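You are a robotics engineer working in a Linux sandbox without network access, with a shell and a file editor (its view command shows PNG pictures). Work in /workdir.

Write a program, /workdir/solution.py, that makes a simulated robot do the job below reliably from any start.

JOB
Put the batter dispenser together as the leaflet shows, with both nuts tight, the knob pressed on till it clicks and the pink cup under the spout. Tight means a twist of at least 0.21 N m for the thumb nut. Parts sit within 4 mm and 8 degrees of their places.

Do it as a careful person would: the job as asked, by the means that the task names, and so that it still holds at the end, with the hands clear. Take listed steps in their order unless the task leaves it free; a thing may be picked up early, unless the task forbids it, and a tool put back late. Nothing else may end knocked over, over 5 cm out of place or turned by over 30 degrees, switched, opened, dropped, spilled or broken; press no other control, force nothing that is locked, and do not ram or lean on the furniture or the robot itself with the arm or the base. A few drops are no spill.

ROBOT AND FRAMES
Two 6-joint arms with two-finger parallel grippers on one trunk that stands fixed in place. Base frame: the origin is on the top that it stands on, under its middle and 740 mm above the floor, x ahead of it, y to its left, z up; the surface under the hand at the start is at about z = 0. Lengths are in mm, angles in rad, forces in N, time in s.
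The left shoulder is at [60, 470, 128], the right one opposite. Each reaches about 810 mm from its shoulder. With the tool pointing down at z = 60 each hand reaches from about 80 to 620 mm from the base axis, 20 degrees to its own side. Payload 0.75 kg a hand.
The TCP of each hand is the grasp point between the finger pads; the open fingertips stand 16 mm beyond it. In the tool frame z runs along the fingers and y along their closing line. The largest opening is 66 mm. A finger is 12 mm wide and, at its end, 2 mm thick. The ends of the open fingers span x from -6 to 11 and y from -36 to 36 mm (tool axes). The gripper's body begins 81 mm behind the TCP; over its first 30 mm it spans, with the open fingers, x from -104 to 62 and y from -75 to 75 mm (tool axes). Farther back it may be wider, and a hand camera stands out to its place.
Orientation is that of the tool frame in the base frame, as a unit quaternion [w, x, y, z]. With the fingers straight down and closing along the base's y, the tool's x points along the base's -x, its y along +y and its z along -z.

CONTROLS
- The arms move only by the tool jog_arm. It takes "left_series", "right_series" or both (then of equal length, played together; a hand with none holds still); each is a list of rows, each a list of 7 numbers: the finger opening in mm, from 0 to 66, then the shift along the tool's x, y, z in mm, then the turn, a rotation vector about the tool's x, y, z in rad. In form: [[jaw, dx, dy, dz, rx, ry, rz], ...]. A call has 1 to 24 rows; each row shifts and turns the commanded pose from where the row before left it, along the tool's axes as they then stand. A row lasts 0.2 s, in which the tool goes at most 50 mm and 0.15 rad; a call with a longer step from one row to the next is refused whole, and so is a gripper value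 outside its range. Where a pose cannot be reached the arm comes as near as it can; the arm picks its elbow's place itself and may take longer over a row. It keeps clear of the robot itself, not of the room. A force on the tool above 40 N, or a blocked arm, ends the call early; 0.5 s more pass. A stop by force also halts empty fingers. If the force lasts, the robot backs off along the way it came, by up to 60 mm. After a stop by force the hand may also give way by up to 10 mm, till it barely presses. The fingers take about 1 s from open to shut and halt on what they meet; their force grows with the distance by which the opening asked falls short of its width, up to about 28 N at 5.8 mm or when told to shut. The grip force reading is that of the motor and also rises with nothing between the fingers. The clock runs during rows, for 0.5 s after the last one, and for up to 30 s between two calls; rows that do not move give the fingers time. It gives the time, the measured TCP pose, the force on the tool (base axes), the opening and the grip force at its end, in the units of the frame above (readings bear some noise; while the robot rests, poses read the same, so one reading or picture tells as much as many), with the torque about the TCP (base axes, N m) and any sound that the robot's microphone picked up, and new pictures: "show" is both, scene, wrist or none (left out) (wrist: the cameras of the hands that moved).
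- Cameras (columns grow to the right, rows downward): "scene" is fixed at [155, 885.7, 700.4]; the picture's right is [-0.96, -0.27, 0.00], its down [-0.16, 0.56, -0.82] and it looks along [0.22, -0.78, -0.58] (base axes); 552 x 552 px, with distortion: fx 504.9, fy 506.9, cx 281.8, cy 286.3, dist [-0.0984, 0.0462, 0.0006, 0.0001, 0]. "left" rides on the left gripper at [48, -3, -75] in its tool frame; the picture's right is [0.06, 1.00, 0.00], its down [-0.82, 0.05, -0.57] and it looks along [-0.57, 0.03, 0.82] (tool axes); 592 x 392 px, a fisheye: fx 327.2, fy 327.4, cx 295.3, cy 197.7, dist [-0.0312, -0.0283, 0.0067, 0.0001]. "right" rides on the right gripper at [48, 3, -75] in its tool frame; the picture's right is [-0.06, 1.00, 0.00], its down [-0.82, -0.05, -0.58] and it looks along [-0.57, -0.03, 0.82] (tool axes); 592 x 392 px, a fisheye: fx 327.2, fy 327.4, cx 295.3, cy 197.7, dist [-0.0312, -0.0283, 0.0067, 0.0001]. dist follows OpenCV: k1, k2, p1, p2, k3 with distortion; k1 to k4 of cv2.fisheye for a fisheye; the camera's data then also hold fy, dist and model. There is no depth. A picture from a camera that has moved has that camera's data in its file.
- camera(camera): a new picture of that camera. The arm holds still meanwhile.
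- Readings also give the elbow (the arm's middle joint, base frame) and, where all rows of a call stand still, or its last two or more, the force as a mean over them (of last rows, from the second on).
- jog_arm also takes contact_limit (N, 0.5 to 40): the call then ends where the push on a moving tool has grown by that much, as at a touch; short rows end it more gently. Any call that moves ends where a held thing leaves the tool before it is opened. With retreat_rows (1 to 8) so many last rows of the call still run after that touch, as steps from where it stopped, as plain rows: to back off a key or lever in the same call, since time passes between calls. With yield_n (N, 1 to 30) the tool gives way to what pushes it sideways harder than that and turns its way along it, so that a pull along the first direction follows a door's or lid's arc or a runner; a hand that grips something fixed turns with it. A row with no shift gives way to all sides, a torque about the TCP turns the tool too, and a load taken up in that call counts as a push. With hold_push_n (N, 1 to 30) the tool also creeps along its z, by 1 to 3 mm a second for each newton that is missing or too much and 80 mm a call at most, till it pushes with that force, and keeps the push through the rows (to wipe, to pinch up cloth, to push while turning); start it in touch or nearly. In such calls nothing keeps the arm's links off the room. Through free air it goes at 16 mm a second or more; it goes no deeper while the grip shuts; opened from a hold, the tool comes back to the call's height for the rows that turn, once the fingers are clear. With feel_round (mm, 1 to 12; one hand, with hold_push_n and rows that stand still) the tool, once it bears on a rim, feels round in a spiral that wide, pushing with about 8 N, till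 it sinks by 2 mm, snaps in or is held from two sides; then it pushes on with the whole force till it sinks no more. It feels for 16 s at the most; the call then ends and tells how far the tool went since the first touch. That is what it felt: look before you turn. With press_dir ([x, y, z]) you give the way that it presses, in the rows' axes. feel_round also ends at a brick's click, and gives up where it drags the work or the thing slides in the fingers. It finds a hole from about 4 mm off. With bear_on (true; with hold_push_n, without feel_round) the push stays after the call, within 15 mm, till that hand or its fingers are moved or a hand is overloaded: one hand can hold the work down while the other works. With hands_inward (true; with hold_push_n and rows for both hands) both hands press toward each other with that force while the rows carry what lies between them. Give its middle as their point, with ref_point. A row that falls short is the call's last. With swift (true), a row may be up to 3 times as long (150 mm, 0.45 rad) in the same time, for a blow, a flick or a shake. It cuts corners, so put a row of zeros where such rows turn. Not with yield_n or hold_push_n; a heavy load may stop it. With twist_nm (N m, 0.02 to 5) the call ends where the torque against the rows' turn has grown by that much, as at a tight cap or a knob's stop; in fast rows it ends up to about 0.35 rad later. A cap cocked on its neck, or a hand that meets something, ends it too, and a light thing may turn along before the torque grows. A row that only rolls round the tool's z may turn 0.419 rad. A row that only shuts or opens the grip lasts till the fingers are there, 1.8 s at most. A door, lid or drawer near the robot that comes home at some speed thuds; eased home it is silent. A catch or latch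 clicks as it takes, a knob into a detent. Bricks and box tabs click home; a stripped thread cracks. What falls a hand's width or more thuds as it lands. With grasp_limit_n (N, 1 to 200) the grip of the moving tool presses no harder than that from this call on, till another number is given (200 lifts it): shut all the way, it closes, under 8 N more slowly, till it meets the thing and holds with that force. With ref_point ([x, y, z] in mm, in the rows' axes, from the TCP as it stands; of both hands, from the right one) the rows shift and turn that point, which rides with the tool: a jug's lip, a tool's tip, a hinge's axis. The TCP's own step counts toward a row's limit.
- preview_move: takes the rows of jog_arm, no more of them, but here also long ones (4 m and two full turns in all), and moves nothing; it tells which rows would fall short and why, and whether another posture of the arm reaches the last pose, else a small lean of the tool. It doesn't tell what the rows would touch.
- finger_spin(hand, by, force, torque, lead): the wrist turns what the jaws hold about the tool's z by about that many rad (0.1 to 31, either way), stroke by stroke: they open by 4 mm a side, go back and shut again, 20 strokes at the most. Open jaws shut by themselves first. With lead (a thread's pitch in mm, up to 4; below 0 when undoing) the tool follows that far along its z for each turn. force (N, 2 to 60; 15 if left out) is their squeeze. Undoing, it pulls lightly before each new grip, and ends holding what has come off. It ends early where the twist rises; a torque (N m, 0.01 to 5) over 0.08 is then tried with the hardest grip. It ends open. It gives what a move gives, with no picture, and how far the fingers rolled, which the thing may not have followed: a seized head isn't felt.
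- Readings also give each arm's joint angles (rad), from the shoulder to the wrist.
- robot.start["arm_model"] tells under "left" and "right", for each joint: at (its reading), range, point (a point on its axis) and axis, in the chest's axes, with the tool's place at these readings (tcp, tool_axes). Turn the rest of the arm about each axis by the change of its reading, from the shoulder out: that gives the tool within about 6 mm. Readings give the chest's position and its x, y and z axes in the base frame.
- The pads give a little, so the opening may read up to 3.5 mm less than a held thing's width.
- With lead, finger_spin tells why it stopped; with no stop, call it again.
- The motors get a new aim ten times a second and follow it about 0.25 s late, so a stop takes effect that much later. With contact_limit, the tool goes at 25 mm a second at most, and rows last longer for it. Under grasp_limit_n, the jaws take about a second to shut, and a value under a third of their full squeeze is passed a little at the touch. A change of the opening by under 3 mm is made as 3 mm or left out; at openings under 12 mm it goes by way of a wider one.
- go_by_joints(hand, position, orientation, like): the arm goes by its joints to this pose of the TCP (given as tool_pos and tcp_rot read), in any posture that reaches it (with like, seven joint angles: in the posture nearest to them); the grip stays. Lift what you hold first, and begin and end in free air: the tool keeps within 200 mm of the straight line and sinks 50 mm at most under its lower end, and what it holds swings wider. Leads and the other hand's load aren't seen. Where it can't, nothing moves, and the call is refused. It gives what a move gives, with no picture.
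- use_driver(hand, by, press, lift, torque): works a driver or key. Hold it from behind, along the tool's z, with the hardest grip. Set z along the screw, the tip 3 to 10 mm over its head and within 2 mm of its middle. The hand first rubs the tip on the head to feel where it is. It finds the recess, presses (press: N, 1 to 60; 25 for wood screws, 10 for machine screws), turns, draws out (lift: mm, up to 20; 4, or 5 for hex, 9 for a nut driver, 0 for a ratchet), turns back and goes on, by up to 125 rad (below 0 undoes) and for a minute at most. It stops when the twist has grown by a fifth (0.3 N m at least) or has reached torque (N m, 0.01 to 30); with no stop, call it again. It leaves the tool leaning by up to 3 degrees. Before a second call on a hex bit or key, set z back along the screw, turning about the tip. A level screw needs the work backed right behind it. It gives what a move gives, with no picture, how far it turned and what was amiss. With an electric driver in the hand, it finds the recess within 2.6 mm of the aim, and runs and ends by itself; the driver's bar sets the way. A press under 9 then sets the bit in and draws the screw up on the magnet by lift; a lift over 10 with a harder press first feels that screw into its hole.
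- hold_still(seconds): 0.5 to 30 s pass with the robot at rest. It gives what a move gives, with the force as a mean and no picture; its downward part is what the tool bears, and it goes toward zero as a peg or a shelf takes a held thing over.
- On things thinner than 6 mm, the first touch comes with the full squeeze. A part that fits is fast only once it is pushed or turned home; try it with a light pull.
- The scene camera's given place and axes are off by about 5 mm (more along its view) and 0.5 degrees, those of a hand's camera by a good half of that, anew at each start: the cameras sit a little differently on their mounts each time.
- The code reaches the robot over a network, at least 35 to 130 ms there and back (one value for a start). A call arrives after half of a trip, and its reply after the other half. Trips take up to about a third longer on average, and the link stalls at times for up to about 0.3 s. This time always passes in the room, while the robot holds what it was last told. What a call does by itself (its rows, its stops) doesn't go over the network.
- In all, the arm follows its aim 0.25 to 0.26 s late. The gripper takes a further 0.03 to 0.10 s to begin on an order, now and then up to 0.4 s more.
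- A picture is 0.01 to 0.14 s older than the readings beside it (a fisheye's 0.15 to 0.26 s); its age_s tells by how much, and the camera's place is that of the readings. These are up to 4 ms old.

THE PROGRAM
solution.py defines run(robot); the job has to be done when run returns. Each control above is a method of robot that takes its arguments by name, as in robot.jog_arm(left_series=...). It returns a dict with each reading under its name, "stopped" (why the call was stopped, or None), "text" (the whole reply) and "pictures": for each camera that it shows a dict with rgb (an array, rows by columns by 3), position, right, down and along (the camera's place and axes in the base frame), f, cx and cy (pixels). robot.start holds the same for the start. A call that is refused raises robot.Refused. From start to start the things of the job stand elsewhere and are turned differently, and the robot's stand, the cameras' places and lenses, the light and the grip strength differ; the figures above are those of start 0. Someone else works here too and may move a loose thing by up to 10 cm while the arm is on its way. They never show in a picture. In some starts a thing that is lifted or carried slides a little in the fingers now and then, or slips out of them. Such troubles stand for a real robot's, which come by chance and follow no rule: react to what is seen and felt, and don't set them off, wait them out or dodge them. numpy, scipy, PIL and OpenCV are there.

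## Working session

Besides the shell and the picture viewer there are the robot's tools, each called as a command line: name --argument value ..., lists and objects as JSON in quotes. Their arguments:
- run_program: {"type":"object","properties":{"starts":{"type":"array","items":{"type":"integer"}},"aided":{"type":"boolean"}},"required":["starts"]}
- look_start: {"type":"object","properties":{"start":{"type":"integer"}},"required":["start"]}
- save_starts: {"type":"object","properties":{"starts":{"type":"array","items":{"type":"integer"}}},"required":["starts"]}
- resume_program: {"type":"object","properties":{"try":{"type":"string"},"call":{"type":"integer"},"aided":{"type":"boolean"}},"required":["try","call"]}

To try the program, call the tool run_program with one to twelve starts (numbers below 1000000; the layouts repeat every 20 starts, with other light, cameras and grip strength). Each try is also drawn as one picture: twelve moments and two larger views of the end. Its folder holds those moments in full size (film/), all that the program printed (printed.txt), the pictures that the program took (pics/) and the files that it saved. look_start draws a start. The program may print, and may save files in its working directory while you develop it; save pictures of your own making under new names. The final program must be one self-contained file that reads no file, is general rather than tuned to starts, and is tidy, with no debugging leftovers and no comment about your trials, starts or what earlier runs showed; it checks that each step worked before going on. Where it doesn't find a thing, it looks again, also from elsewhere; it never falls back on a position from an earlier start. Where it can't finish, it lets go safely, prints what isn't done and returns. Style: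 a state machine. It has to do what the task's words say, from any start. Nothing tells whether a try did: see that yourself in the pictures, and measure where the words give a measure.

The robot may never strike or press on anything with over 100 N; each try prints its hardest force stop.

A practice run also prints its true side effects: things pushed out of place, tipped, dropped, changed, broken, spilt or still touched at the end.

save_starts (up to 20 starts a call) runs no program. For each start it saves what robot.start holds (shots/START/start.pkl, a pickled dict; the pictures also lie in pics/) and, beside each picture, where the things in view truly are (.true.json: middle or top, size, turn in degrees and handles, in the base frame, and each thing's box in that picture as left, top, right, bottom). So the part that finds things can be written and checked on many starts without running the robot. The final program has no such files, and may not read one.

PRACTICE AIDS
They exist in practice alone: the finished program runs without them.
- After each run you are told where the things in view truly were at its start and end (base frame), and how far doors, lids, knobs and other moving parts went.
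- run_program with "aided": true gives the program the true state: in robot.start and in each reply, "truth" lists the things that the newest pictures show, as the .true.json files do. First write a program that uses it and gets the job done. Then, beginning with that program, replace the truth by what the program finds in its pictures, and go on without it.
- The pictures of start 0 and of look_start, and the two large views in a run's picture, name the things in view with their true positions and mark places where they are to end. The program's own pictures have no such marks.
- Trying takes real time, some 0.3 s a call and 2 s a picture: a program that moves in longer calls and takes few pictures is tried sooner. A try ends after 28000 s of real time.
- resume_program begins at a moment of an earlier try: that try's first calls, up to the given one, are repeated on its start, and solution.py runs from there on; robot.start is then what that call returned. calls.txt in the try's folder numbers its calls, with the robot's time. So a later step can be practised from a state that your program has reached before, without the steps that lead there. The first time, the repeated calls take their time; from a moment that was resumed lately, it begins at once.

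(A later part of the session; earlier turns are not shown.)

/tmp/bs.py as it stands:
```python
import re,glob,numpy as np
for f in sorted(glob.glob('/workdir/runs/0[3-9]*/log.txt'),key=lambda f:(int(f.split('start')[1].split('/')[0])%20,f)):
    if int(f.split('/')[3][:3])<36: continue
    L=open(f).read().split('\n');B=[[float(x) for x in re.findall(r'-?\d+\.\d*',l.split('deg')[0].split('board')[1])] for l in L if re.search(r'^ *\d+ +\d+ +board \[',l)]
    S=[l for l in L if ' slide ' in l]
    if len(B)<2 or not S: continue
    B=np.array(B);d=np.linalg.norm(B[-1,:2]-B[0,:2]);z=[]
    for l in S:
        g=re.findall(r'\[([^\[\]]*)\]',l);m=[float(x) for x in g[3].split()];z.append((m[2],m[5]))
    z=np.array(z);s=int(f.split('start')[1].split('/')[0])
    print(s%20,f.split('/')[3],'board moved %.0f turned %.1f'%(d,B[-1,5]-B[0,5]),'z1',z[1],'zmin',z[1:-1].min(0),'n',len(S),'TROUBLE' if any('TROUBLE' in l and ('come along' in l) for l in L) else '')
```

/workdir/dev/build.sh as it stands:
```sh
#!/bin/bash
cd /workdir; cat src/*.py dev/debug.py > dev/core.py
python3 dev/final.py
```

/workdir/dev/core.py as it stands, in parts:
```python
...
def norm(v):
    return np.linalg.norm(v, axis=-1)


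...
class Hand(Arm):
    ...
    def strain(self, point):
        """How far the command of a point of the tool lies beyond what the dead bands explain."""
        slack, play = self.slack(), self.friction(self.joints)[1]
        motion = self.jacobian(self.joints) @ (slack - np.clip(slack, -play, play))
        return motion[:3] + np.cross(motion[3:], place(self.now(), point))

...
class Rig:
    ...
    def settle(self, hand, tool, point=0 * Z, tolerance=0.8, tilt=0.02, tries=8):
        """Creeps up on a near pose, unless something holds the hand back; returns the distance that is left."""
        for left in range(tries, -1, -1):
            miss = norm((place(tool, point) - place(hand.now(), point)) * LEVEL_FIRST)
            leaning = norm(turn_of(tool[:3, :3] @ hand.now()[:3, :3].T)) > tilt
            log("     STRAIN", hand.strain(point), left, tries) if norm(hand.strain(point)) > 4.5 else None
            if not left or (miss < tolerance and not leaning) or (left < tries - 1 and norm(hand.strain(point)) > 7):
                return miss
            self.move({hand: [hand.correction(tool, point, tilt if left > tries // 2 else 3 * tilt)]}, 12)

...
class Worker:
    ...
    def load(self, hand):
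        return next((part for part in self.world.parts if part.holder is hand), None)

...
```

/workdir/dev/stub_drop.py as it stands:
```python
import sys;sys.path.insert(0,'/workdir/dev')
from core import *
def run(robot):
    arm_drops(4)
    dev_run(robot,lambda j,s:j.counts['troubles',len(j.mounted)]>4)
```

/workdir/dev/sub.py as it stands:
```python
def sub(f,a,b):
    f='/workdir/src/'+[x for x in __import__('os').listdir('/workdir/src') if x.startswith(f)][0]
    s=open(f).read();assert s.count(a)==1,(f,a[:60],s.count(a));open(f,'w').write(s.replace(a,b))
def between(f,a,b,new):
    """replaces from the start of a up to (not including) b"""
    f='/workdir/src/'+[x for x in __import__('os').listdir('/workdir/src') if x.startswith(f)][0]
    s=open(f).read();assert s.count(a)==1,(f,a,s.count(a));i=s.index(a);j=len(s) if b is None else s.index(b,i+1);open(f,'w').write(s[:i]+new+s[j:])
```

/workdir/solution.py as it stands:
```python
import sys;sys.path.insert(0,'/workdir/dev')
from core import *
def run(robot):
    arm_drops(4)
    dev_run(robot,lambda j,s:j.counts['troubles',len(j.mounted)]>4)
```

```bash
cd /workdir; cat > /tmp/t.py <<'EOF'
import pickle,glob,numpy as np
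F=[];big=[]
for fn in sorted(glob.glob('/workdir/runs/0[45][5-9]_*/trace.pkl')):
    f=open(fn,'rb');prev=None
    while True:
        try: d=pickle.load(f)
        except EOFError: break
        if d['stride']==12:
            n=np.linalg.norm(d['f']);F.append((n,d['f'][2]))
            if n>16: big.append((fn.split('/')[3],d['n'],d['load'],np.round(d['f']).tolist()))
F=np.array(F);print(len(F),np.percentile(F[:,0],[50,90,99,99.5,99.9]),np.percentile(F[:,1],[50,90,99,99.5,99.9]))
for b in big: print(b)
EOF
python3 /tmp/t.py | cut -c1-150 | head -90
```

```text
7900 [ 4.31914339  8.72049302 11.7098847  12.46464043 15.0422528 ] [ 0.1     2.4     4.8     5.4    10.9313]
('046_start1008', 147, None, [8.0, -20.0, 3.0])
('048_start1081', 136, None, [8.0, 13.0, 5.0])
('055_start1196', 824, None, [16.0, 8.0, -0.0])
('056_start212', 524, None, [-10.0, 4.0, 24.0])
('056_start212', 525, None, [-14.0, 4.0, 29.0])
('056_start212', 526, None, [-15.0, 6.0, 34.0])
('056_start212', 527, None, [-16.0, 5.0, 36.0])
('056_start212', 528, None, [-14.0, 3.0, 35.0])
```

```bash
cd /workdir; cat > /tmp/e1.py <<'EOF'
exec(open('/workdir/dev/sub.py').read())
sub('70','''            if not left or (miss < tolerance and not leaning) or (left < tries - 1 and norm(hand.strain(point)) > 7):
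''','''            held_back = (left < tries and hand.force[2] > 12) or (left < tries - 1 and norm(hand.strain(point)) > 7)
            if not left or held_back or (miss < tolerance and not leaning):
''')
EOF
python3 /tmp/e1.py; bash dev/build.sh
cd dev; (OMP_NUM_THREADS=1 timeout 560 python3 fnd.py > /tmp/fnd.txt 2>&1; tail -40 /tmp/fnd.txt | cut -c1-220)
```

```text
unused []
undefined set()
2562 lines; longest 152
20 board True 0.70 [1.5 1.2] 2.1s
21 board True 0.69 [-1.1  0.7] 2.1s
   stand err [0.3 0.4 7. ] tilt 4/4 sup 0.81 14.4s
22 board True 0.68 [ 0.7 -0.6] 2.0s
23 board True 0.69 [ 0.7 -1.5] 2.1s
24 board True 0.64 [ 1.4 -2.4] 2.1s
25 board True 0.78 [2.2 2.3] 2.1s
26 board True 0.71 [ 0.3 -0.7] 2.1s
27 board True 0.67 [-3.2  0.7] 2.2s
28 board True 0.70 [ 5.8 -3.5] 1.9s
   spring err [ 0.3 -1.4  4. ] tilt 41/0 sup 0.59 2.5s
29 board True 0.72 [1.2 0.8] 2.1s
30 board True 0.71 [6.6 2. ] 2.1s
31 board True 0.71 [-1.3 -0. ] 2.1s
33 board True 0.69 [2.7 0.4] 2.1s
   nut NOT FOUND
36 board True 0.71 [ 0.1 -2. ] 2.2s
37 board True 0.58 [ 1.9 -1.8] 2.2s
leaflet [ 48.    0.9 -37.9  29.1  91. ] [1.5 2.  1.3 0.5 5.7] 78.0
stand [-0.   0.2  5.7  0.1 80.5] [0.7 0.8 0.5 0.4 4.6] 65.0
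yoke [-0.1  1.1 -0.4  0.2 82.5] [1.2 0.6 1.  0.9 7. ] 64.0
lid [-0.7 -0.2 -0.8  0.4 83.5] [1.6 0.6 0.7 0.2 3.5] 75.0
funnel [ 0.2 -0.5  1.   0.3 71.6] [1.5 1.1 0.7 0.2 4.8] 57.0
rod [ 0.3 -0.2  1.8  0.4 78.9] [0.9 0.9 0.4 0.1 4.6] 70.0
knob [ 0.3  0.6 -0.3  1.1 78.5] [0.8 0.7 0.6 1.7 6.6] 60.0
cup [-0.3  0.3 -0.3  0.5 66.9] [1.  0.7 0.5 0.3 7.9] 57.0
nut [ 0.2  0.4 -1.1  2.8 80.6] [1.  0.8 0.8 3.1 6.7] 66.0
spring [ 0.4  0.   0.6  2.7 66.8] [1.  1.  1.4 9.9 4.9] 59.0
```

```bash
cd /workdir; cp dev/stub.py solution.py; cat solution.py
```

```text
import sys;sys.path.insert(0,'/workdir/dev')
from core import *
def run(robot):
    dev_run(robot,lambda j,s:j.counts['troubles',len(j.mounted)]>6)
```

run_program --starts '[1163,1137,1110,1187,1165,232,221,239]' --aided true

```text
start 1163: the program ran to its end; ended at 1523 s after 846 calls; force stops 0; side effects: none; picture: runs/057_start1163/film.png
truly, at the start (base frame, mm): dispenser stand middle [381.0, 67.0, 103.0], turned -18.0 degrees; small pink cup middle [392.0, -125.0, 27.0], turned 101.0 degrees; funnel yoke middle [351.0, 313.0, 28.0], turned 0.0 degrees; batter funnel middle [508.0, -285.0, 80.0], turned -105.0 degrees; valve rod middle [466.0, -157.0, 105.0], turned -90.0 degrees; valve spring middle [325.0, -186.0, 26.0], turned -38.0 degrees; funnel lid middle [239.0, -280.0, 27.0], turned -175.0 degrees; thumb nut middle [196.0, 218.0, 14.0], turned 70.0 degrees; thumb nut middle [345.0, 202.0, 21.0], turned 46.0 degrees; valve knob middle [468.0, 203.0, 25.0], turned -109.0 degrees; dispenser board middle [366.0, 28.0, 20.0], turned -90.0 degrees; dispenser leaflet middle [645.0, 324.0, 133.0], turned -89.0 degrees
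truly, at the end (base frame, mm): dispenser stand middle [322.0, 24.0, 103.0], turned 64.0 degrees; small pink cup middle [322.0, 26.0, 53.0], turned 105.0 degrees; funnel yoke middle [322.0, 24.0, 176.0], turned -116.0 degrees; batter funnel middle [323.0, 25.0, 151.0], turned -73.0 degrees; valve rod middle [323.0, 24.0, 177.0], turned -71.0 degrees; funnel lid middle [323.0, 24.0, 226.0], turned 97.0 degrees; thumb nut middle [281.0, -62.0, 188.0], turned 129.0 degrees; thumb nut middle [363.0, 110.0, 188.0], turned 8.0 degrees; valve knob middle [324.0, 23.0, 273.0], turned -134.0 degrees; steamer cloth middle [473.0, -535.0, 27.0], its own corners [[395.0, -482.0, 3.0], [362.0, -587.0, 2.0], [506.0, -606.0, 0.0], [500.0, -397.0, 47.0]], 25% lying open; dispenser leaflet middle [645.0, 324.0, 133.0], turned -89.0 degrees
Trouble in next_step: the nut is not in sight
Trouble in pick: the funnel has slipped
The dispenser is put together.

start 1137: the program ran to its end; ended at 1669 s after 960 calls; force stops 0; side effects: none; picture: runs/057_start1137/film.png
truly, at the start (base frame, mm): dispenser stand middle [362.0, -125.0, 103.0], turned 178.0 degrees; small pink cup middle [191.0, -64.0, 21.0], turned -123.0 degrees; funnel yoke middle [351.0, 213.0, 28.0], turned 0.0 degrees; batter funnel middle [438.0, -344.0, 80.0], turned -73.0 degrees; valve rod middle [466.0, -257.0, 105.0], turned -90.0 degrees; valve spring middle [505.0, -177.0, 26.0], turned 99.0 degrees; funnel lid middle [269.0, -340.0, 27.0], turned -77.0 degrees; thumb nut middle [176.0, 70.0, 9.0], turned -179.0 degrees; thumb nut middle [508.0, 58.0, 21.0], turned 10.0 degrees; valve knob middle [325.0, 111.0, 25.0], turned -161.0 degrees; dispenser board middle [366.0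, -72.0, 20.0], turned -90.0 degrees; dispenser leaflet middle [646.0, 218.0, 133.0], turned -90.0 degrees
truly, at the end (base frame, mm): dispenser stand middle [349.0, -32.0, 103.0], turned 119.0 degrees; small pink cup middle [348.0, -33.0, 53.0], turned -172.0 degrees; funnel yoke middle [349.0, -32.0, 176.0], turned -61.0 degrees; batter funnel middle [350.0, -32.0, 151.0], turned -42.0 degrees; valve rod middle [351.0, -32.0, 177.0], turned -45.0 degrees; funnel lid middle [351.0, -31.0, 226.0], turned 87.0 degrees; thumb nut middle [303.0, 51.0, 188.0], turned -114.0 degrees; thumb nut middle [394.0, -116.0, 188.0], turned -76.0 degrees; valve knob middle [351.0, -32.0, 273.0], turned -131.0 degrees; steamer cloth middle [472.0, -635.0, 27.0], its own corners [[395.0, -582.0, 3.0], [361.0, -687.0, 2.0], [506.0, -707.0, 0.0], [500.0, -497.0, 47.0]], 25% lying open
Trouble in insert: the yoke does not go on
Trouble in insert: the yoke does not go on
Trouble in pick: the funnel has slipped
The dispenser is put together.

start 1110: the program ran to its end; ended at 1462 s after 838 calls; force stops 0; side effects: none; picture: runs/057_start1110/film.png
truly, at the start (base frame, mm): dispenser stand middle [241.0, 48.0, 103.0], turned -96.0 degrees; small pink cup middle [406.0, -175.0, 27.0], turned 171.0 degrees; funnel yoke middle [351.0, 313.0, 28.0], turned 0.0 degrees; batter funnel middle [589.0, 4.0, 36.0], turned -98.0 degrees; valve rod middle [466.0, -157.0, 105.0], turned -90.0 degrees; valve spring middle [346.0, 50.0, 26.0], turned -52.0 degrees; funnel lid middle [473.0, -318.0, 27.0], turned -75.0 degrees; thumb nut middle [197.0, 216.0, 14.0], turned 69.0 degrees; thumb nut middle [404.0, 126.0, 21.0], turned 124.0 degrees; valve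 knob middle [459.0, 196.0, 25.0], turned -115.0 degrees; dispenser board middle [366.0, 28.0, 20.0], turned -90.0 degrees; dispenser leaflet middle [642.0, 323.0, 133.0], turned -90.0 degrees
truly, at the end (base frame, mm): dispenser stand middle [281.0, 17.0, 103.0], turned -87.0 degrees; small pink cup middle [282.0, 16.0, 53.0], turned 160.0 degrees; funnel yoke middle [281.0, 17.0, 176.0], turned -87.0 degrees; batter funnel middle [282.0, 17.0, 151.0], turned -82.0 degrees; valve rod middle [283.0, 17.0, 177.0], turned -61.0 degrees; funnel lid middle [283.0, 17.0, 226.0], turned -27.0 degrees; thumb nut middle [287.0, -78.0, 188.0], turned 58.0 degrees; thumb nut middle [276.0, 112.0, 188.0], turned 90.0 degrees; valve knob middle [284.0, 16.0, 273.0], turned -140.0 degrees; steamer cloth middle [472.0, -535.0, 27.0], its own corners [[395.0, -482.0, 3.0], [361.0, -587.0, 2.0], [506.0, -607.0, 0.0], [500.0, -397.0, 47.0]], 25% lying open; dispenser leaflet middle [642.0, 323.0, 133.0], turned -90.0 degrees
The dispenser is put together.

start 1187: the program ran to its end; ended at 1715 s after 957 calls; force stops 0; side effects: none; picture: runs/057_start1187/film.png
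truly, at the start (base frame, mm): dispenser stand middle [240.0, 15.0, 97.0], turned 10.0 degrees; small pink cup middle [478.0, -55.0, 27.0], turned 84.0 degrees; funnel yoke middle [351.0, 313.0, 28.0], turned 0.0 degrees; batter funnel middle [369.0, -257.0, 80.0], turned -160.0 degrees; valve rod middle [466.0, -157.0, 105.0], turned -90.0 degrees; valve spring middle [229.0, -162.0, 26.0], turned -19.0 degrees; funnel lid middle [219.0, -272.0, 27.0], turned -123.0 degrees; thumb nut middle [208.0, 206.0, 21.0], turned 63.0 degrees; thumb nut middle [448.0, 88.0, 21.0], turned -99.0 degrees; valve knob middle [589.0, 80.0, 13.0], turned 121.0 degrees; dispenser board middle [366.0, 28.0, 20.0], turned -90.0 degrees; dispenser leaflet middle [647.0, 343.0, 133.0], turned -91.0 degrees
truly, at the end (base frame, mm): dispenser stand middle [302.0, 0.0, 103.0], turned 81.0 degrees; small pink cup middle [303.0, 0.0, 53.0], turned 136.0 degrees; funnel yoke middle [303.0, 0.0, 176.0], turned -99.0 degrees; batter funnel middle [302.0, -1.0, 151.0], turned -128.0 degrees; valve rod middle [302.0, -1.0, 177.0], turned -67.0 degrees; funnel lid middle [301.0, -2.0, 226.0], turned 125.0 degrees; thumb nut middle [288.0, -94.0, 188.0], turned -80.0 degrees; thumb nut middle [317.0, 94.0, 188.0], turned -133.0 degrees; valve knob middle [302.0, -1.0, 273.0], turned -41.0 degrees; steamer cloth middle [472.0, -535.0, 27.0], its own corners [[395.0, -482.0, 3.0], [361.0, -587.0, 2.0], [506.0, -607.0, 0.0], [500.0, -397.0, 47.0]], 25% lying open; dispenser leaflet middle [647.0, 343.0, 133.0], turned -91.0 degrees
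Trouble in insert: the spring does not go on
Trouble in next_step: the knob is not in sight
The dispenser is put together.

start 1165: the program ran to its end; ended at 1410 s after 810 calls; force stops 0; side effects: none; picture: runs/057_start1165/film.png
truly, at the start (base frame, mm): dispenser stand middle [281.0, -22.0, 103.0], turned -90.0 degrees; small pink cup middle [125.0, -137.0, 22.0], turned 85.0 degrees; funnel yoke middle [301.0, 263.0, 28.0], turned 0.0 degrees; batter funnel middle [312.0, -357.0, 80.0], turned -180.0 degrees; valve rod middle [416.0, -207.0, 105.0], turned -90.0 degrees; valve spring middle [376.0, -137.0, 26.0], turned 73.0 degrees; funnel lid middle [150.0, -262.0, 26.0], turned 22.0 degrees; thumb nut middle [144.0, 69.0, 11.0], turned 102.0 degrees; thumb nut middle [413.0, 28.0, 21.0], turned -93.0 degrees; valve knob middle [456.0, 83.0, 25.0], turned 18.0 degrees; dispenser board middle [316.0, -22.0, 20.0], turned -90.0 degrees; dispenser leaflet middle [599.0, 275.0, 133.0], turned -90.0 degrees
truly, at the end (base frame, mm): dispenser stand middle [282.0, -22.0, 103.0], turned -90.0 degrees; small pink cup middle [281.0, -21.0, 53.0], turned -115.0 degrees; funnel yoke middle [282.0, -22.0, 176.0], turned -90.0 degrees; batter funnel middle [283.0, -22.0, 151.0], turned -134.0 degrees; funnel lid middle [284.0, -21.0, 226.0], turned -128.0 degrees; thumb nut middle [282.0, -117.0, 188.0], turned -21.0 degrees; thumb nut middle [283.0, 73.0, 188.0], turned -178.0 degrees; valve knob middle [284.0, -20.0, 273.0], turned -1.0 degrees; steamer cloth middle [422.0, -585.0, 27.0], its own corners [[345.0, -532.0, 3.0], [311.0, -637.0, 2.0], [456.0, -657.0, 0.0], [450.0, -447.0, 47.0]], 25% lying open; dispenser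 leaflet middle [599.0, 275.0, 133.0], turned -90.0 degrees
Trouble in insert: the spring does not go on
The dispenser is put together.

start 232: the program ran to its end; ended at 1578 s after 863 calls; force stops 0; side effects: none; picture: runs/057_start232/film.png
truly, at the start (base frame, mm): dispenser stand middle [510.0, -16.0, 97.0], turned 2.0 degrees; small pink cup middle [212.0, -40.0, 27.0], turned -6.0 degrees; funnel yoke middle [351.0, 313.0, 28.0], turned 0.0 degrees; batter funnel middle [428.0, -303.0, 80.0], turned -132.0 degrees; valve rod middle [466.0, -157.0, 105.0], turned -90.0 degrees; valve spring middle [300.0, -347.0, 26.0], turned -26.0 degrees; funnel lid middle [207.0, -298.0, 27.0], turned -169.0 degrees; thumb nut middle [179.0, 251.0, 9.0], turned 105.0 degrees; thumb nut middle [278.0, 200.0, 21.0], turned 46.0 degrees; valve knob middle [503.0, 248.0, 25.0], turned 54.0 degrees; dispenser board middle [366.0, 28.0, 20.0], turned -90.0 degrees; dispenser leaflet middle [638.0, 328.0, 133.0], turned -90.0 degrees
truly, at the end (base frame, mm): dispenser stand middle [329.0, 15.0, 103.0], turned 65.0 degrees; small pink cup middle [328.0, 14.0, 53.0], turned 39.0 degrees; funnel yoke middle [329.0, 15.0, 176.0], turned -115.0 degrees; batter funnel middle [329.0, 16.0, 151.0], turned -94.0 degrees; funnel lid middle [330.0, 15.0, 226.0], turned -39.0 degrees; thumb nut middle [289.0, -71.0, 188.0], turned 10.0 degrees; thumb nut middle [369.0, 101.0, 188.0], turned -16.0 degrees; valve knob middle [329.0, 14.0, 273.0], turned 25.0 degrees; steamer cloth middle [473.0, -535.0, 27.0], its own corners [[395.0, -482.0, 3.0], [362.0, -587.0, 2.0], [506.0, -606.0, 0.0], [500.0, -397.0, 47.0]], 25% lying open; dispenser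 leaflet middle [638.0, 328.0, 133.0], turned -90.0 degrees
Trouble in insert: the yoke does not go on
The dispenser is put together.

start 221: the program ran to its end; ended at 1746 s after 987 calls; force stops 0; side effects: none; picture: runs/057_start221/film.png
truly, at the start (base frame, mm): dispenser stand middle [523.0, -98.0, 97.0], turned -3.0 degrees; small pink cup middle [243.0, -313.0, 27.0], turned 55.0 degrees; funnel yoke middle [351.0, 213.0, 28.0], turned 0.0 degrees; batter funnel middle [486.0, -364.0, 80.0], turned 130.0 degrees; valve rod middle [466.0, -257.0, 105.0], turned -90.0 degrees; valve spring middle [339.0, -93.0, 26.0], turned 65.0 degrees; funnel lid middle [256.0, -132.0, 27.0], turned -94.0 degrees; thumb nut middle [163.0, -16.0, 9.0], turned -113.0 degrees; thumb nut middle [431.0, 7.0, 21.0], turned 170.0 degrees; valve knob middle [307.0, 104.0, 25.0], turned 103.0 degrees; dispenser board middle [366.0, -72.0, 20.0], turned -90.0 degrees; dispenser leaflet middle [638.0, 228.0, 133.0], turned -90.0 degrees
truly, at the end (base frame, mm): dispenser stand middle [375.0, -24.0, 103.0], turned -72.0 degrees; small pink cup middle [375.0, -25.0, 53.0], turned 57.0 degrees; funnel yoke middle [375.0, -23.0, 176.0], turned 108.0 degrees; batter funnel middle [375.0, -23.0, 151.0], turned 163.0 degrees; valve rod middle [374.0, -22.0, 177.0], turned -73.0 degrees; funnel lid middle [374.0, -23.0, 226.0], turned -93.0 degrees; thumb nut middle [404.0, -114.0, 188.0], turned -161.0 degrees; thumb nut middle [346.0, 66.0, 188.0], turned 135.0 degrees; valve knob middle [374.0, -21.0, 273.0], turned 135.0 degrees; steamer cloth middle [472.0, -635.0, 27.0], its own corners [[395.0, -582.0, 3.0], [361.0, -687.0, 2.0], [506.0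, -707.0, 0.0], [500.0, -497.0, 47.0]], 25% lying open; dispenser leaflet middle [638.0, 228.0, 133.0], turned -90.0 degrees
truly, parts that move: door lever turns from 0 (shut) to 40 (open) degrees: -0 at the start, -0 to -0 on the way, -0 at the end
Trouble in stroke: a turn was stopped: stopped in row 8 (left hand): the held thing left the tool; the commanded pose is now the measured one
The dispenser is put together.

start 239: the program ran to its end; ended at 1897 s after 1037 calls; force stops 0; side effects: none; picture: runs/057_start239/film.png
truly, at the start (base frame, mm): dispenser stand middle [530.0, -47.0, 97.0], turned 170.0 degrees; small pink cup middle [228.0, -172.0, 27.0], turned -166.0 degrees; funnel yoke middle [351.0, 313.0, 28.0], turned 0.0 degrees; batter funnel middle [427.0, -331.0, 80.0], turned 93.0 degrees; valve rod middle [466.0, -157.0, 105.0], turned -90.0 degrees; valve spring middle [391.0, -251.0, 26.0], turned 21.0 degrees; funnel lid middle [227.0, -301.0, 27.0], turned -1.0 degrees; thumb nut middle [254.0, 117.0, 21.0], turned 122.0 degrees; thumb nut middle [497.0, 244.0, 21.0], turned 90.0 degrees; valve knob middle [366.0, 220.0, 25.0], turned 19.0 degrees; dispenser board middle [366.0, 28.0, 20.0], turned -90.0 degrees; dispenser leaflet middle [638.0, 328.0, 133.0], turned -90.0 degrees
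truly, at the end (base frame, mm): dispenser stand middle [345.0, 9.0, 103.0], turned 74.0 degrees; small pink cup middle [345.0, 8.0, 53.0], turned 176.0 degrees; funnel yoke middle [345.0, 9.0, 176.0], turned -106.0 degrees; batter funnel middle [345.0, 9.0, 151.0], turned 117.0 degrees; valve rod middle [344.0, 10.0, 177.0], turned -71.0 degrees; funnel lid middle [345.0, 10.0, 226.0], turned 132.0 degrees; thumb nut middle [371.0, 100.0, 188.0], turned -176.0 degrees; thumb nut middle [319.0, -82.0, 188.0], turned -41.0 degrees; valve knob middle [344.0, 11.0, 273.0], turned -27.0 degrees; steamer cloth middle [472.0, -535.0, 27.0], its own corners [[395.0, -482.0, 3.0], [361.0, -587.0, 2.0], [506.0, -607.0, 0.0], [500.0, -397.0, 47.0]], 25% lying open; dispenser leaflet middle [638.0, 328.0, 133.0], turned -90.0 degrees
Trouble in insert: the rod does not go on
The dispenser is put together.
```

```bash
cd /workdir; python3 /tmp/bs.py | grep 057; for s in 1187 1165 239 221; do echo "== $s"; n=$(grep TROUBLE runs/057_start$s/log.txt | head -1 | awk '{print $1}'); awk -v n=$n '$1>=n-14 && $1<=n+12' runs/057_start$s/log.txt | grep -v "bonus\|coils" | cut -c1-170 | head -48; done
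```

```text
1 057_start221 board moved 0 turned 0.0 z1 [ 1.8 -1.8] zmin [ 1.8 -9.6] n 19 
3 057_start1163 board moved 0 turned -0.1 z1 [7.9 5.1] zmin [0.6 0.4] n 11 
7 057_start1187 board moved 1 turned 0.0 z1 [9.3 5. ] zmin [2.  2.7] n 12 
10 057_start1110 board moved 1 turned 0.1 z1 [6.8 6.6] zmin [0.1 0.5] n 6 
12 057_start232 board moved 4 turned 0.5 z1 [-9.4  3.5] zmin [-9.5  1.9] n 16 
17 057_start1137 board moved 1 turned 0.0 z1 [4.7 6.6] zmin [1.7 2.2] n 9 
19 057_start239 board moved 15 turned -1.6 z1 [ 1.9 -9.3] zmin [ 1.6 -9.7] n 29 
== 1187
 719 1072      lower h 52.9 push -0.1 off [0.9 0.6] [-2.9 -5.6 -3.4]
 720 1073      lower h 44.6 push 1.7 off [-1.5 -0.4] [-2.  -5.  -1.7]
 721 1075      lower h 39.5 push 0.1 off [-0.6  0.2] [-3.9 -7.2 -5.3]
 722 1076      lower h 37.1 push 3.3 off [0.3 0.2] [-0.6 -1.5 -0.4]
 723 1077      lower h 35.4 push 0.7 off [-0.5  0.5] [3.9 8.  4.8]
 724 1078      lower h 30.5 push -0.0 off [0.2 0.7] [-1.3 -0.8  1. ]
 725 1079      lower h 25.3 push 2.2 off [ 0.9 -1.2] [-0.4  0.6  1.3]
 726 1080      lower h 21.5 push 1.3 off [-0.2 -0.4] [ 0.2 -0.2  0.6]
 727 1081      lower h 16.0 push 2.8 off [-0.4 -0.3] [0.8 1.5 2.6]
 728 1082      lower h 11.4 push 0.6 off [0.2 0.2] [-1.7 -2.2 -0.8]
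 729 1083      lower h 5.7 push 1.4 off [-0.9 -1.4] [1.3 0.6 1.8]
 730 1084      lower h 2.8 push 0.3 off [1.5 1.4] [4.8 8.4 2.6]
 731 1086      lower h 0.8 push 0.5 off [0.9 0.4] [3.8 7.1 2.1]
 733 1090    follow spring 5 0.54 283 [61. 42. 62. 44.]
 733 1090    follow spring 24 0.54 280 [63. 38. 60. 46.]
 733 1090    in hand [ 6.  -0.  27.8] [126.  -98.1 -30.2] deg
 733 1090    seating [ 4.6 18.6  6.4]
 733 1090 TROUBLE the spring does not go on 
 733 1090 STATE recover the spring over the rod
 737 1101 STATE try_again the spring over the rod
 737 1101 STATE approach the spring over the rod
 741 1110    follow spring 5 0.7 552 [72. 60. 64. 62.]
 741 1110    follow spring 24 0.69 553 [71. 61. 66. 60.]
 741 1110    in hand [ 8.3  0.2 24.5] [ 129.3 -102.6  -23.5] deg
 742 1112    lined up [-0.9 -0.1 -0.2] [0.  0.4 0. ] deg
 744 1115    follow spring 5 0.76 548 [82. 49. 66. 51.]
 744 1115    in hand [ 7.9  0.2 22.4] [ 129.9 -103.   -23.5] deg
== 1165
 639  917    grip opening 14.0
 641  920    follow spring 5 0.69 425 [69.]
 641  920    follow spring 24 0.66 426 [66.]
 641  920    in hand [ 7.6  0.2 21.7] [ 116.6 -116.7  -21. ] deg
 641  920 STATE approach the spring over the rod
 645  931    follow spring 5 0.65 548 [65. 66. 79. 74.]
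 645  931    follow spring 24 0.56 581 [53. 66. 80. 73.]
 645  931    in hand [ 8.7  0.3 18.3] [ 118.7 -119.1  -16.2] deg
 646  933    lined up [ 0.5 -0.2  0.9] [ 0.3 -0.3 -0.1] deg
 648  936    follow spring 5 0.63 564 [63. 64. 74. 77.]
 648  936    follow spring 24 0.56 592 [51. 69. 69. 78.]
 648  936    in hand [ 4.6  0.3 24.7] [ 120.5 -120.3  -12.3] deg
 649  938    lined up [0.1 0.  1.2] [0.4 0.4 0.2] deg
 649  938 STATE insert the spring over the rod
 649  938      lower h 65.2 push 0.0 off [-0.  0.] [-1.9 -3.9 -4. ]
 650  939      lower h 62.3 push 4.2 off [ 0.4 -1.1] [-0.7 -2.   3.2]
 651  941      lower h 62.0 push 5.4 off [-0.2  0.2] [-0.3 -2.7  4.5]
 653  944    follow spring 5 0.64 563 [66. 58. 64. 81.]
 653  944    follow spring 24 0.67 565 [69. 60. 64. 83.]
 653  944    in hand [ 8.1 -0.1 22.2] [ 117.6 -117.6  -19.8] deg
 653  944    seating [ 3.7 85.   6.6]
 653  944 TROUBLE the spring does not go on 
 653  944 STATE recover the spring over the rod
 657  951 STATE try_again the spring over the rod
 657  951 STATE approach the spring over the rod
 661  956    follow spring 5 0.78 593 [81. 68. 68. 75.]
 661  956    in hand [ 8.   0.3 23.5] [ 115.5 -115.5  -21.1] deg
== 239
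 840 1263      lower h 108.7 push 5.9 off [-0.1 -0.8] [1.5 2.3 1.1]
 841 1263      lower h 96.6 push 0.5 off [ 0.  -0.4] [-3.9 -5.1 -4. ]
 842 1264      lower h 85.4 push 1.2 off [0.3 0.1] [-1.8 -1.8 -0.2]
 843 1266      lower h 72.2 push 0.5 off [ 2.2 -1. ] [3.7 6.9 2.8]
 844 1267      lower h 59.1 push 1.0 off [-0.2  2.4] [-0.9 -2.4 -1.9]
 845 1268      lower h 47.2 push 1.6 off [-0.4  0.6] [ 0.6 -0.3  1. ]
 846 1269      lower h 31.6 push 0.8 off [-0.2 -1.1] [-1.8 -2.1 -0.5]
 847 1272      lower h 19.9 push 0.1 off [1.5 4.1] [4.6 6.2 1.4]
 848 1274      lower h 12.3 push 1.5 off [1.9 2.7] [-1.6 -1.3 -0.1]
 849 1276      lower h 8.1 push 1.2 off [0.8 1.4] [-0.7 -1.1  0. ]
 850 1278      lower h 5.8 push 1.5 off [0.9 1.2] [0.7 0.8 2.6]
 851 1280      lower h 3.6 push 2.4 off [0.8 0.9] [ 0.1 -0.7  1.6]
 852 1281      lower h 0.8 push 1.7 off [ 0.4 -0. ] [-3.7 -4.8  1. ]
 854 1284    follow rod 5 0.7 128 [ 79.  44.  76.  86. 100.  89.]
 854 1284    follow rod 24 0.77 137 [ 83.  67.  76.  86. 100.  87.]
 854 1284    in hand [129.    0.3 113. ] [112.6 -86.6 -50.8] deg
 854 1284    seating [7.6 1.  4.7]
 854 1284 TROUBLE the rod does not go on 
 854 1284 STATE recover the rod in the funnel
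 858 1298 STATE try_again the rod in the funnel
 858 1298 STATE approach the rod in the funnel
 862 1310    follow rod 5 0.63 273 [89. 49.  0. 85.  0. 84.]
 862 1310    follow rod 24 0.72 278 [81. 67.  0. 85.  0. 84.]
 862 1310    in hand [124.4  -0.1 115.7] [114.2 -87.9 -49.1] deg
 863 1312    lined up [-0.1  1.6  3.3] [ 0.5 -0.2  0.2] deg
 863 1312 STATE insert the rod in the funnel
 863 1312      lower h 142.8 push 0.1 off [0. 0.] [0.3 1.2 1.6]
 864 1313      lower h 139.2 push 1.3 off [-0.2 -0.3] [ 0.1 -0.8 -0.2]
 865 1314      lower h 135.7 push 3.3 off [0.3 0.1] [1.5 1.1 2.5]
 866 1315      lower h 131.0 push 0.0 off [0.5 0.8] [-1.9 -2.1 -2.3]
== 221
 366  588    follow stand 5 0.86 412 [ 85. 100.  94.  97.  64.  57.]
 366  588    nut [ 0.  -0.   3.1] [-0.  0.  0.] deg hand [ 1.7 -2.3 -1.8] [-0.1 -0.7 -0. ] deg stand [361.6 -26.9  12.3]
 374  594 STATE stroke the first nut tight
 375  596   <jog_arm> stopped in row 8 (left hand): the held thing left the tool; the commanded pose is now the measured one stopped in row 8 (left hand): the held thing 
 375  596 TROUBLE a turn was stopped: stopped in row 8 (left hand): the held thing left the tool; the commanded pose is now the measured one 
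 375  596 STATE recover the first nut tight
 377  600 STATE survey the first nut tight
```

```bash
cd /workdir; sed -n 120,170p dev/debug.py; cp dev/stub_drop.py solution.py
```

```text
_go=Worker.go
def _dropgo(s,hand,goal,jaw=None):
    part=s.load(hand);k=len(getattr(s,'mounted',()))
    if part and k in DROP.get('steps',()) and s.stand_ready and travel(hand.joints,goal)>80:
        DROP['steps'].remove(k);n=max(travel(hand.joints,goal)/35,4)
        DROP.update(hand=hand,left=int(DROP['dice'].uniform(0,1.1)*n),open=min(66,hand.opening+14));log('DROP',part.name,DROP['left'],'of',int(n))
        try: _go(s,hand,goal,jaw)
        finally: DROP['hand']=None
        if hand.opening<part.grip.width+3 and part.name!='funnel': s.rig.set_jaws([hand],DROP['open'])
        s.rig.set_jaws([hand],0);raise Trouble('dropped on purpose')
    _go(s,hand,goal,jaw)
Worker.go=_dropgo
def arm_drops(count):
    seed=int(os.getcwd().split('start')[-1]);DROP['dice']=np.random.default_rng(seed);DROP['steps']=set(DROP['dice'].permutation(9)[:count].tolist());log('DROPS',DROP['steps'])
```

run_program --starts '[214,219,222,223,226,231,233,236]' --aided true

```text
start 214: the program ran to its end; ended at 1964 s after 1047 calls; force stops 0; side effects: valve rod was dropped, not set down; dispenser funnel was dropped, not set down; picture: runs/058_start214/film.png
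truly, at the start (base frame, mm): dispenser stand middle [281.0, -22.0, 103.0], turned -90.0 degrees; small pink cup middle [408.0, -90.0, 27.0], turned -168.0 degrees; funnel yoke middle [301.0, 263.0, 28.0], turned 0.0 degrees; batter funnel middle [450.0, -338.0, 80.0], turned -39.0 degrees; valve rod middle [416.0, -207.0, 105.0], turned -90.0 degrees; valve spring middle [411.0, 16.0, 26.0], turned 103.0 degrees; funnel lid middle [229.0, -250.0, 27.0], turned 28.0 degrees; thumb nut middle [119.0, 159.0, 9.0], turned 144.0 degrees; thumb nut middle [396.0, 153.0, 21.0], turned 5.0 degrees; valve knob middle [349.0, 146.0, 25.0], turned -170.0 degrees; dispenser board middle [316.0, -22.0, 20.0], turned -90.0 degrees; dispenser leaflet middle [594.0, 285.0, 133.0], turned -89.0 degrees
truly, at the end (base frame, mm): dispenser stand middle [282.0, -20.0, 103.0], turned -90.0 degrees; small pink cup middle [281.0, -20.0, 53.0], turned -151.0 degrees; funnel yoke middle [282.0, -20.0, 176.0], turned -90.0 degrees; batter funnel middle [282.0, -20.0, 151.0], turned -138.0 degrees; valve rod middle [282.0, -20.0, 177.0], turned -154.0 degrees; funnel lid middle [282.0, -21.0, 226.0], turned -77.0 degrees; thumb nut middle [282.0, -115.0, 188.0], turned 110.0 degrees; thumb nut middle [282.0, 75.0, 188.0], turned -65.0 degrees; valve knob middle [282.0, -21.0, 273.0], turned 162.0 degrees; steamer cloth middle [423.0, -585.0, 27.0], its own corners [[345.0, -532.0, 3.0], [312.0, -637.0, 2.0], [456.0, -656.0, 0.0], [450.0, -447.0, 47.0]], 25% lying open; dispenser leaflet middle [594.0, 285.0, 133.0], turned -89.0 degrees
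Trouble in approach: dropped on purpose
Trouble in put_by: dropped on purpose
Trouble in approach: dropped on purpose
Trouble in approach: dropped on purpose
The dispenser is put together.

start 219: the program ran to its end; ended at 1746 s after 940 calls; force stops 0; side effects: dispenser funnel is still touched; picture: runs/058_start219/film.png
truly, at the start (base frame, mm): dispenser stand middle [530.0, -47.0, 97.0], turned 171.0 degrees; small pink cup middle [228.0, -172.0, 27.0], turned -166.0 degrees; funnel yoke middle [351.0, 313.0, 28.0], turned 0.0 degrees; batter funnel middle [427.0, -331.0, 80.0], turned 93.0 degrees; valve rod middle [466.0, -157.0, 105.0], turned -90.0 degrees; valve spring middle [391.0, -251.0, 26.0], turned 21.0 degrees; funnel lid middle [227.0, -301.0, 27.0], turned 0.0 degrees; thumb nut middle [254.0, 117.0, 21.0], turned 122.0 degrees; thumb nut middle [497.0, 244.0, 21.0], turned 90.0 degrees; valve knob middle [366.0, 220.0, 25.0], turned 19.0 degrees; dispenser board middle [366.0, 28.0, 20.0], turned -90.0 degrees; dispenser leaflet middle [638.0, 328.0, 133.0], turned -90.0 degrees
truly, at the end (base frame, mm): dispenser stand middle [299.0, 15.0, 103.0], turned 43.0 degrees; small pink cup middle [300.0, 16.0, 53.0], turned 132.0 degrees; funnel yoke middle [299.0, 15.0, 176.0], turned -137.0 degrees; batter funnel middle [355.0, 12.0, 248.0], turned -46.0 degrees; valve rod middle [465.0, -156.0, 105.0], turned -90.0 degrees; valve spring middle [390.0, -250.0, 26.0], turned 21.0 degrees; funnel lid middle [226.0, -300.0, 27.0], turned 0.0 degrees; thumb nut middle [369.0, 80.0, 188.0], turned -144.0 degrees; thumb nut middle [230.0, -50.0, 188.0], turned -20.0 degrees; dispenser board middle [365.0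, 29.0, 20.0], turned -90.0 degrees; dispenser leaflet middle [638.0, 328.0, 133.0], turned -90.0 degrees
Trouble in pick: the funnel has slipped
Trouble in approach: dropped on purpose
Trouble in pick: the funnel has slipped
Trouble in insert: the funnel has slipped
Trouble in approach: the stand is not where it was

start 222: the program ran to its end; ended at 2365 s after 1196 calls; force stops 0; side effects: none; picture: runs/058_start222/film.png
truly, at the start (base frame, mm): dispenser stand middle [282.0, 102.0, 97.0], turned 178.0 degrees; small pink cup middle [256.0, -97.0, 27.0], turned -90.0 degrees; funnel yoke middle [351.0, 363.0, 28.0], turned 0.0 degrees; batter funnel middle [489.0, -233.0, 80.0], turned 127.0 degrees; valve rod middle [466.0, -107.0, 105.0], turned -90.0 degrees; valve spring middle [517.0, -117.0, 26.0], turned 20.0 degrees; funnel lid middle [344.0, -223.0, 27.0], turned 115.0 degrees; thumb nut middle [236.0, 259.0, 21.0], turned 111.0 degrees; thumb nut middle [501.0, 245.0, 21.0], turned -72.0 degrees; valve knob middle [476.0, 157.0, 25.0], turned 36.0 degrees; dispenser board middle [366.0, 78.0, 20.0], turned -90.0 degrees; dispenser leaflet middle [638.0, 378.0, 133.0], turned -90.0 degrees
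truly, at the end (base frame, mm): dispenser stand middle [286.0, 27.0, 103.0], turned -80.0 degrees; small pink cup middle [286.0, 26.0, 53.0], turned -81.0 degrees; funnel yoke middle [286.0, 27.0, 176.0], turned -81.0 degrees; batter funnel middle [287.0, 27.0, 151.0], turned 162.0 degrees; valve rod middle [286.0, 27.0, 177.0], turned -155.0 degrees; valve spring middle [285.0, 27.0, 201.0], turned 79.0 degrees; funnel lid middle [476.0, -163.0, 29.0], turned -110.0 degrees; thumb nut middle [302.0, -67.0, 188.0], turned 32.0 degrees; thumb nut middle [270.0, 121.0, 188.0], turned -116.0 degrees; valve knob middle [476.0, 157.0, 25.0], turned 36.0 degrees; dispenser board middle [366.0, 78.0, 20.0], turned -90.0 degrees; steamer cloth middle [473.0, -485.0, 27.0], its own corners [[395.0, -432.0, 3.0], [362.0, -537.0, 2.0], [506.0, -556.0, 0.0], [500.0, -347.0, 47.0]], 25% lying open; dispenser leaflet middle [638.0, 378.0, 133.0], turned -90.0 degrees
Trouble in pick: the yoke has slipped
Trouble in recover: a move was stopped: stopped in row 1 (left hand): the held thing left the tool; the commanded pose is now the measured one
Trouble in approach: dropped on purpose
Trouble in approach: dropped on purpose
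Trouble in approach: dropped on purpose
Trouble in pick: the fingers missed the lid
Trouble in pick: the fingers missed the lid
Trouble in pick: the fingers missed the lid
Trouble in pick: the fingers missed the lid

start 223: the program ran to its end; ended at 2460 s after 1298 calls; force stops 0; side effects: none; picture: runs/058_start223/film.png
truly, at the start (base frame, mm): dispenser stand middle [381.0, 67.0, 103.0], turned -18.0 degrees; small pink cup middle [392.0, -125.0, 27.0], turned 101.0 degrees; funnel yoke middle [351.0, 313.0, 28.0], turned 0.0 degrees; batter funnel middle [508.0, -285.0, 80.0], turned -105.0 degrees; valve rod middle [466.0, -157.0, 105.0], turned -90.0 degrees; valve spring middle [325.0, -186.0, 26.0], turned -38.0 degrees; funnel lid middle [239.0, -280.0, 27.0], turned -175.0 degrees; thumb nut middle [196.0, 218.0, 14.0], turned 70.0 degrees; thumb nut middle [345.0, 202.0, 21.0], turned 46.0 degrees; valve knob middle [468.0, 203.0, 25.0], turned -109.0 degrees; dispenser board middle [366.0, 28.0, 20.0], turned -90.0 degrees
truly, at the end (base frame, mm): dispenser stand middle [322.0, 22.0, 103.0], turned 63.0 degrees; small pink cup middle [321.0, 22.0, 53.0], turned 162.0 degrees; funnel yoke middle [322.0, 22.0, 176.0], turned -117.0 degrees; batter funnel middle [323.0, 23.0, 151.0], turned -77.0 degrees; valve rod middle [323.0, 22.0, 177.0], turned -26.0 degrees; funnel lid middle [323.0, 22.0, 226.0], turned -49.0 degrees; thumb nut middle [365.0, 107.0, 188.0], turned 157.0 degrees; thumb nut middle [278.0, -62.0, 188.0], turned -53.0 degrees; valve knob middle [324.0, 21.0, 273.0], turned -68.0 degrees; steamer cloth middle [473.0, -535.0, 27.0], its own corners [[395.0, -482.0, 3.0], [362.0, -587.0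, 2.0], [506.0, -606.0, 0.0], [500.0, -397.0, 47.0]], 25% lying open; dispenser leaflet middle [645.0, 324.0, 133.0], turned -89.0 degrees
Trouble in insert: the yoke does not go on
Trouble in insert: the yoke has slipped
Trouble in insert: the yoke does not go on
Trouble in put_by: dropped on purpose
Trouble in approach: dropped on purpose
Trouble in insert: the funnel has slipped
Trouble in approach: dropped on purpose
Trouble in pick: the knob is not where it was
Trouble in approach: dropped on purpose
The dispenser is put together.

start 226: the program ran to its end; ended at 2384 s after 1238 calls; force stops 0; side effects: none; picture: runs/058_start226/film.png
truly, at the start (base frame, mm): dispenser stand middle [319.0, 50.0, 103.0], turned 12.0 degrees; small pink cup middle [303.0, -168.0, 27.0], turned 78.0 degrees; funnel yoke middle [351.0, 313.0, 28.0], turned 0.0 degrees; batter funnel middle [431.0, -323.0, 80.0], turned 96.0 degrees; valve rod middle [466.0, -157.0, 105.0], turned -90.0 degrees; valve spring middle [232.0, -98.0, 26.0], turned 164.0 degrees; funnel lid middle [220.0, -314.0, 27.0], turned 121.0 degrees; thumb nut middle [164.0, 225.0, 9.0], turned 115.0 degrees; thumb nut middle [435.0, 213.0, 21.0], turned 11.0 degrees; valve knob middle [509.0, 201.0, 25.0], turned 93.0 degrees; dispenser board middle [366.0, 28.0, 20.0], turned -90.0 degrees; dispenser leaflet middle [638.0, 328.0, 133.0], turned -90.0 degrees
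truly, at the end (base frame, mm): dispenser stand middle [358.0, 21.0, 103.0], turned 94.0 degrees; small pink cup middle [357.0, 21.0, 53.0], turned 93.0 degrees; funnel yoke middle [358.0, 21.0, 176.0], turned -86.0 degrees; batter funnel middle [359.0, 21.0, 151.0], turned -21.0 degrees; valve rod middle [359.0, 21.0, 177.0], turned 15.0 degrees; valve spring middle [359.0, 21.0, 201.0], turned 147.0 degrees; funnel lid middle [371.0, -162.0, 28.0], turned 30.0 degrees; thumb nut middle [365.0, -73.0, 188.0], turned 54.0 degrees; thumb nut middle [352.0, 116.0, 188.0], turned -40.0 degrees; valve knob middle [509.0, 201.0, 25.0], turned 93.0 degrees; dispenser board middle [366.0, 28.0, 20.0], turned -90.0 degrees; steamer cloth middle [472.0, -535.0, 27.0], its own corners [[395.0, -482.0, 3.0], [361.0, -587.0, 2.0], [506.0, -607.0, 0.0], [500.0, -397.0, 47.0]], 25% lying open; dispenser leaflet middle [638.0, 328.0, 133.0], turned -90.0 degrees
Trouble in approach: dropped on purpose
Trouble in pick: the funnel has slipped
Trouble in approach: the funnel has slipped
Trouble in approach: dropped on purpose
Trouble in approach: dropped on purpose
Trouble in approach: dropped on purpose
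Trouble in pick: the lid is not where it was
Trouble in pick: the lid is not where it was
Trouble in pick: the lid is not where it was
Trouble in pick: the lid is not where it was

start 231: the program ran to its end; ended at 2125 s after 1131 calls; force stops 0; side effects: none; picture: runs/058_start231/film.png
truly, at the start (base frame, mm): dispenser stand middle [283.0, -18.0, 103.0], turned -102.0 degrees; small pink cup middle [210.0, -192.0, 27.0], turned 66.0 degrees; funnel yoke middle [351.0, 313.0, 28.0], turned 0.0 degrees; batter funnel middle [417.0, -310.0, 80.0], turned -23.0 degrees; valve rod middle [466.0, -157.0, 105.0], turned -90.0 degrees; valve spring middle [541.0, 25.0, 7.0], turned -91.0 degrees; funnel lid middle [215.0, -322.0, 27.0], turned -14.0 degrees; thumb nut middle [179.0, 180.0, 9.0], turned -87.0 degrees; thumb nut middle [443.0, 93.0, 21.0], turned 144.0 degrees; valve knob middle [301.0, 208.0, 25.0], turned 144.0 degrees; dispenser board middle [366.0, 28.0, 20.0], turned -90.0 degrees; dispenser leaflet middle [643.0, 325.0, 133.0], turned -91.0 degrees
truly, at the end (base frame, mm): dispenser stand middle [286.0, -18.0, 103.0], turned -104.0 degrees; small pink cup middle [286.0, -18.0, 53.0], turned -135.0 degrees; funnel yoke middle [287.0, -18.0, 176.0], turned -104.0 degrees; batter funnel middle [287.0, -17.0, 151.0], turned -12.0 degrees; valve rod middle [287.0, -18.0, 177.0], turned 91.0 degrees; funnel lid middle [288.0, -19.0, 226.0], turned -139.0 degrees; thumb nut middle [264.0, -110.0, 188.0], turned 130.0 degrees; thumb nut middle [309.0, 74.0, 188.0], turned 106.0 degrees; valve knob middle [287.0, -18.0, 273.0], turned 86.0 degrees; steamer cloth middle [472.0, -535.0, 27.0], its own corners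 [[395.0, -482.0, 3.0], [361.0, -587.0, 2.0], [506.0, -607.0, 0.0], [500.0, -397.0, 47.0]], 25% lying open; dispenser leaflet middle [643.0, 325.0, 133.0], turned -91.0 degrees
Trouble in approach: dropped on purpose
Trouble in insert: the yoke does not go on
Trouble in approach: dropped on purpose
Trouble in approach: dropped on purpose
Trouble in put_by: dropped on purpose
Trouble in pick: the spring is not where it was
The dispenser is put together.

start 233: the program ran to its end; ended at 2609 s after 1365 calls; force stops 0; side effects: none; picture: runs/058_start233/film.png
truly, at the start (base frame, mm): dispenser stand middle [463.0, -128.0, 97.0], turned 4.0 degrees; small pink cup middle [254.0, -56.0, 27.0], turned -25.0 degrees; funnel yoke middle [348.0, 226.0, 28.0], turned -1.0 degrees; batter funnel middle [389.0, -397.0, 80.0], turned -106.0 degrees; valve rod middle [455.0, -246.0, 105.0], turned -91.0 degrees; valve spring middle [499.0, -273.0, 26.0], turned -164.0 degrees; funnel lid middle [198.0, -226.0, 27.0], turned -48.0 degrees; thumb nut middle [186.0, 207.0, 15.0], turned 3.0 degrees; thumb nut middle [354.0, 106.0, 21.0], turned -55.0 degrees; valve knob middle [481.0, 81.0, 25.0], turned -46.0 degrees; dispenser board middle [358.0, -59.0, 20.0], turned -91.0 degrees; dispenser leaflet middle [650.0, 280.0, 133.0], turned -90.0 degrees
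truly, at the end (base frame, mm): dispenser stand middle [331.0, -35.0, 103.0], turned -69.0 degrees; small pink cup middle [330.0, -36.0, 53.0], turned -24.0 degrees; funnel yoke middle [331.0, -35.0, 176.0], turned -69.0 degrees; batter funnel middle [331.0, -34.0, 151.0], turned -62.0 degrees; funnel lid middle [331.0, -33.0, 226.0], turned -21.0 degrees; thumb nut middle [297.0, 54.0, 188.0], turned -154.0 degrees; thumb nut middle [364.0, -124.0, 188.0], turned -174.0 degrees; valve knob middle [330.0, -34.0, 273.0], turned -54.0 degrees; dispenser leaflet middle [651.0, 280.0, 133.0], turned -90.0 degrees; steamer cloth middle [472.0, -635.0, 27.0], its own corners [[395.0, -582.0, 3.0], [361.0, -687.0, 2.0], [506.0, -707.0, 0.0], [500.0, -497.0, 47.0]], 25% lying open
Trouble in approach: dropped on purpose
Trouble in put_by: dropped on purpose
Trouble in approach: dropped on purpose
Trouble in approach: the rod has slipped
Trouble in pick: the rod is not where it was
Trouble in approach: dropped on purpose
The dispenser is put together.

start 236: the program ran to its end; ended at 2229 s after 1197 calls; force stops 0; side effects: none; picture: runs/058_start236/film.png
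truly, at the start (base frame, mm): dispenser stand middle [377.0, -48.0, 103.0], turned -178.0 degrees; small pink cup middle [207.0, -163.0, 27.0], turned 22.0 degrees; funnel yoke middle [351.0, 313.0, 28.0], turned 0.0 degrees; batter funnel middle [470.0, -262.0, 80.0], turned -164.0 degrees; valve rod middle [466.0, -157.0, 105.0], turned -90.0 degrees; valve spring middle [536.0, -133.0, 14.0], turned -39.0 degrees; funnel lid middle [262.0, -321.0, 27.0], turned 88.0 degrees; thumb nut middle [232.0, 86.0, 21.0], turned -141.0 degrees; thumb nut middle [493.0, 255.0, 21.0], turned -86.0 degrees; valve knob middle [455.0, 146.0, 25.0], turned 31.0 degrees; dispenser board middle [366.0, 28.0, 20.0], turned -90.0 degrees; dispenser leaflet middle [638.0, 328.0, 133.0], turned -90.0 degrees
truly, at the end (base frame, mm): dispenser stand middle [335.0, 12.0, 103.0], turned -116.0 degrees; small pink cup middle [336.0, 13.0, 53.0], turned 67.0 degrees; funnel yoke middle [335.0, 12.0, 176.0], turned -116.0 degrees; batter funnel middle [336.0, 12.0, 151.0], turned -137.0 degrees; valve rod middle [336.0, 12.0, 177.0], turned 91.0 degrees; funnel lid middle [337.0, 11.0, 226.0], turned 24.0 degrees; thumb nut middle [294.0, -73.0, 188.0], turned -173.0 degrees; thumb nut middle [376.0, 98.0, 188.0], turned -108.0 degrees; valve knob middle [337.0, 11.0, 273.0], turned 37.0 degrees; steamer cloth middle [472.0, -535.0, 27.0], its own corners [[395.0, -482.0, 3.0], [361.0, -587.0, 2.0], [506.0, -607.0, 0.0], [500.0, -397.0, 47.0]], 25% lying open; dispenser leaflet middle [638.0, 328.0, 133.0], turned -90.0 degrees
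Trouble in next_step: the cup is not in sight
Trouble in approach: dropped on purpose
Trouble in approach: dropped on purpose
Trouble in approach: dropped on purpose
Trouble in approach: dropped on purpose
The dispenser is put together.
```

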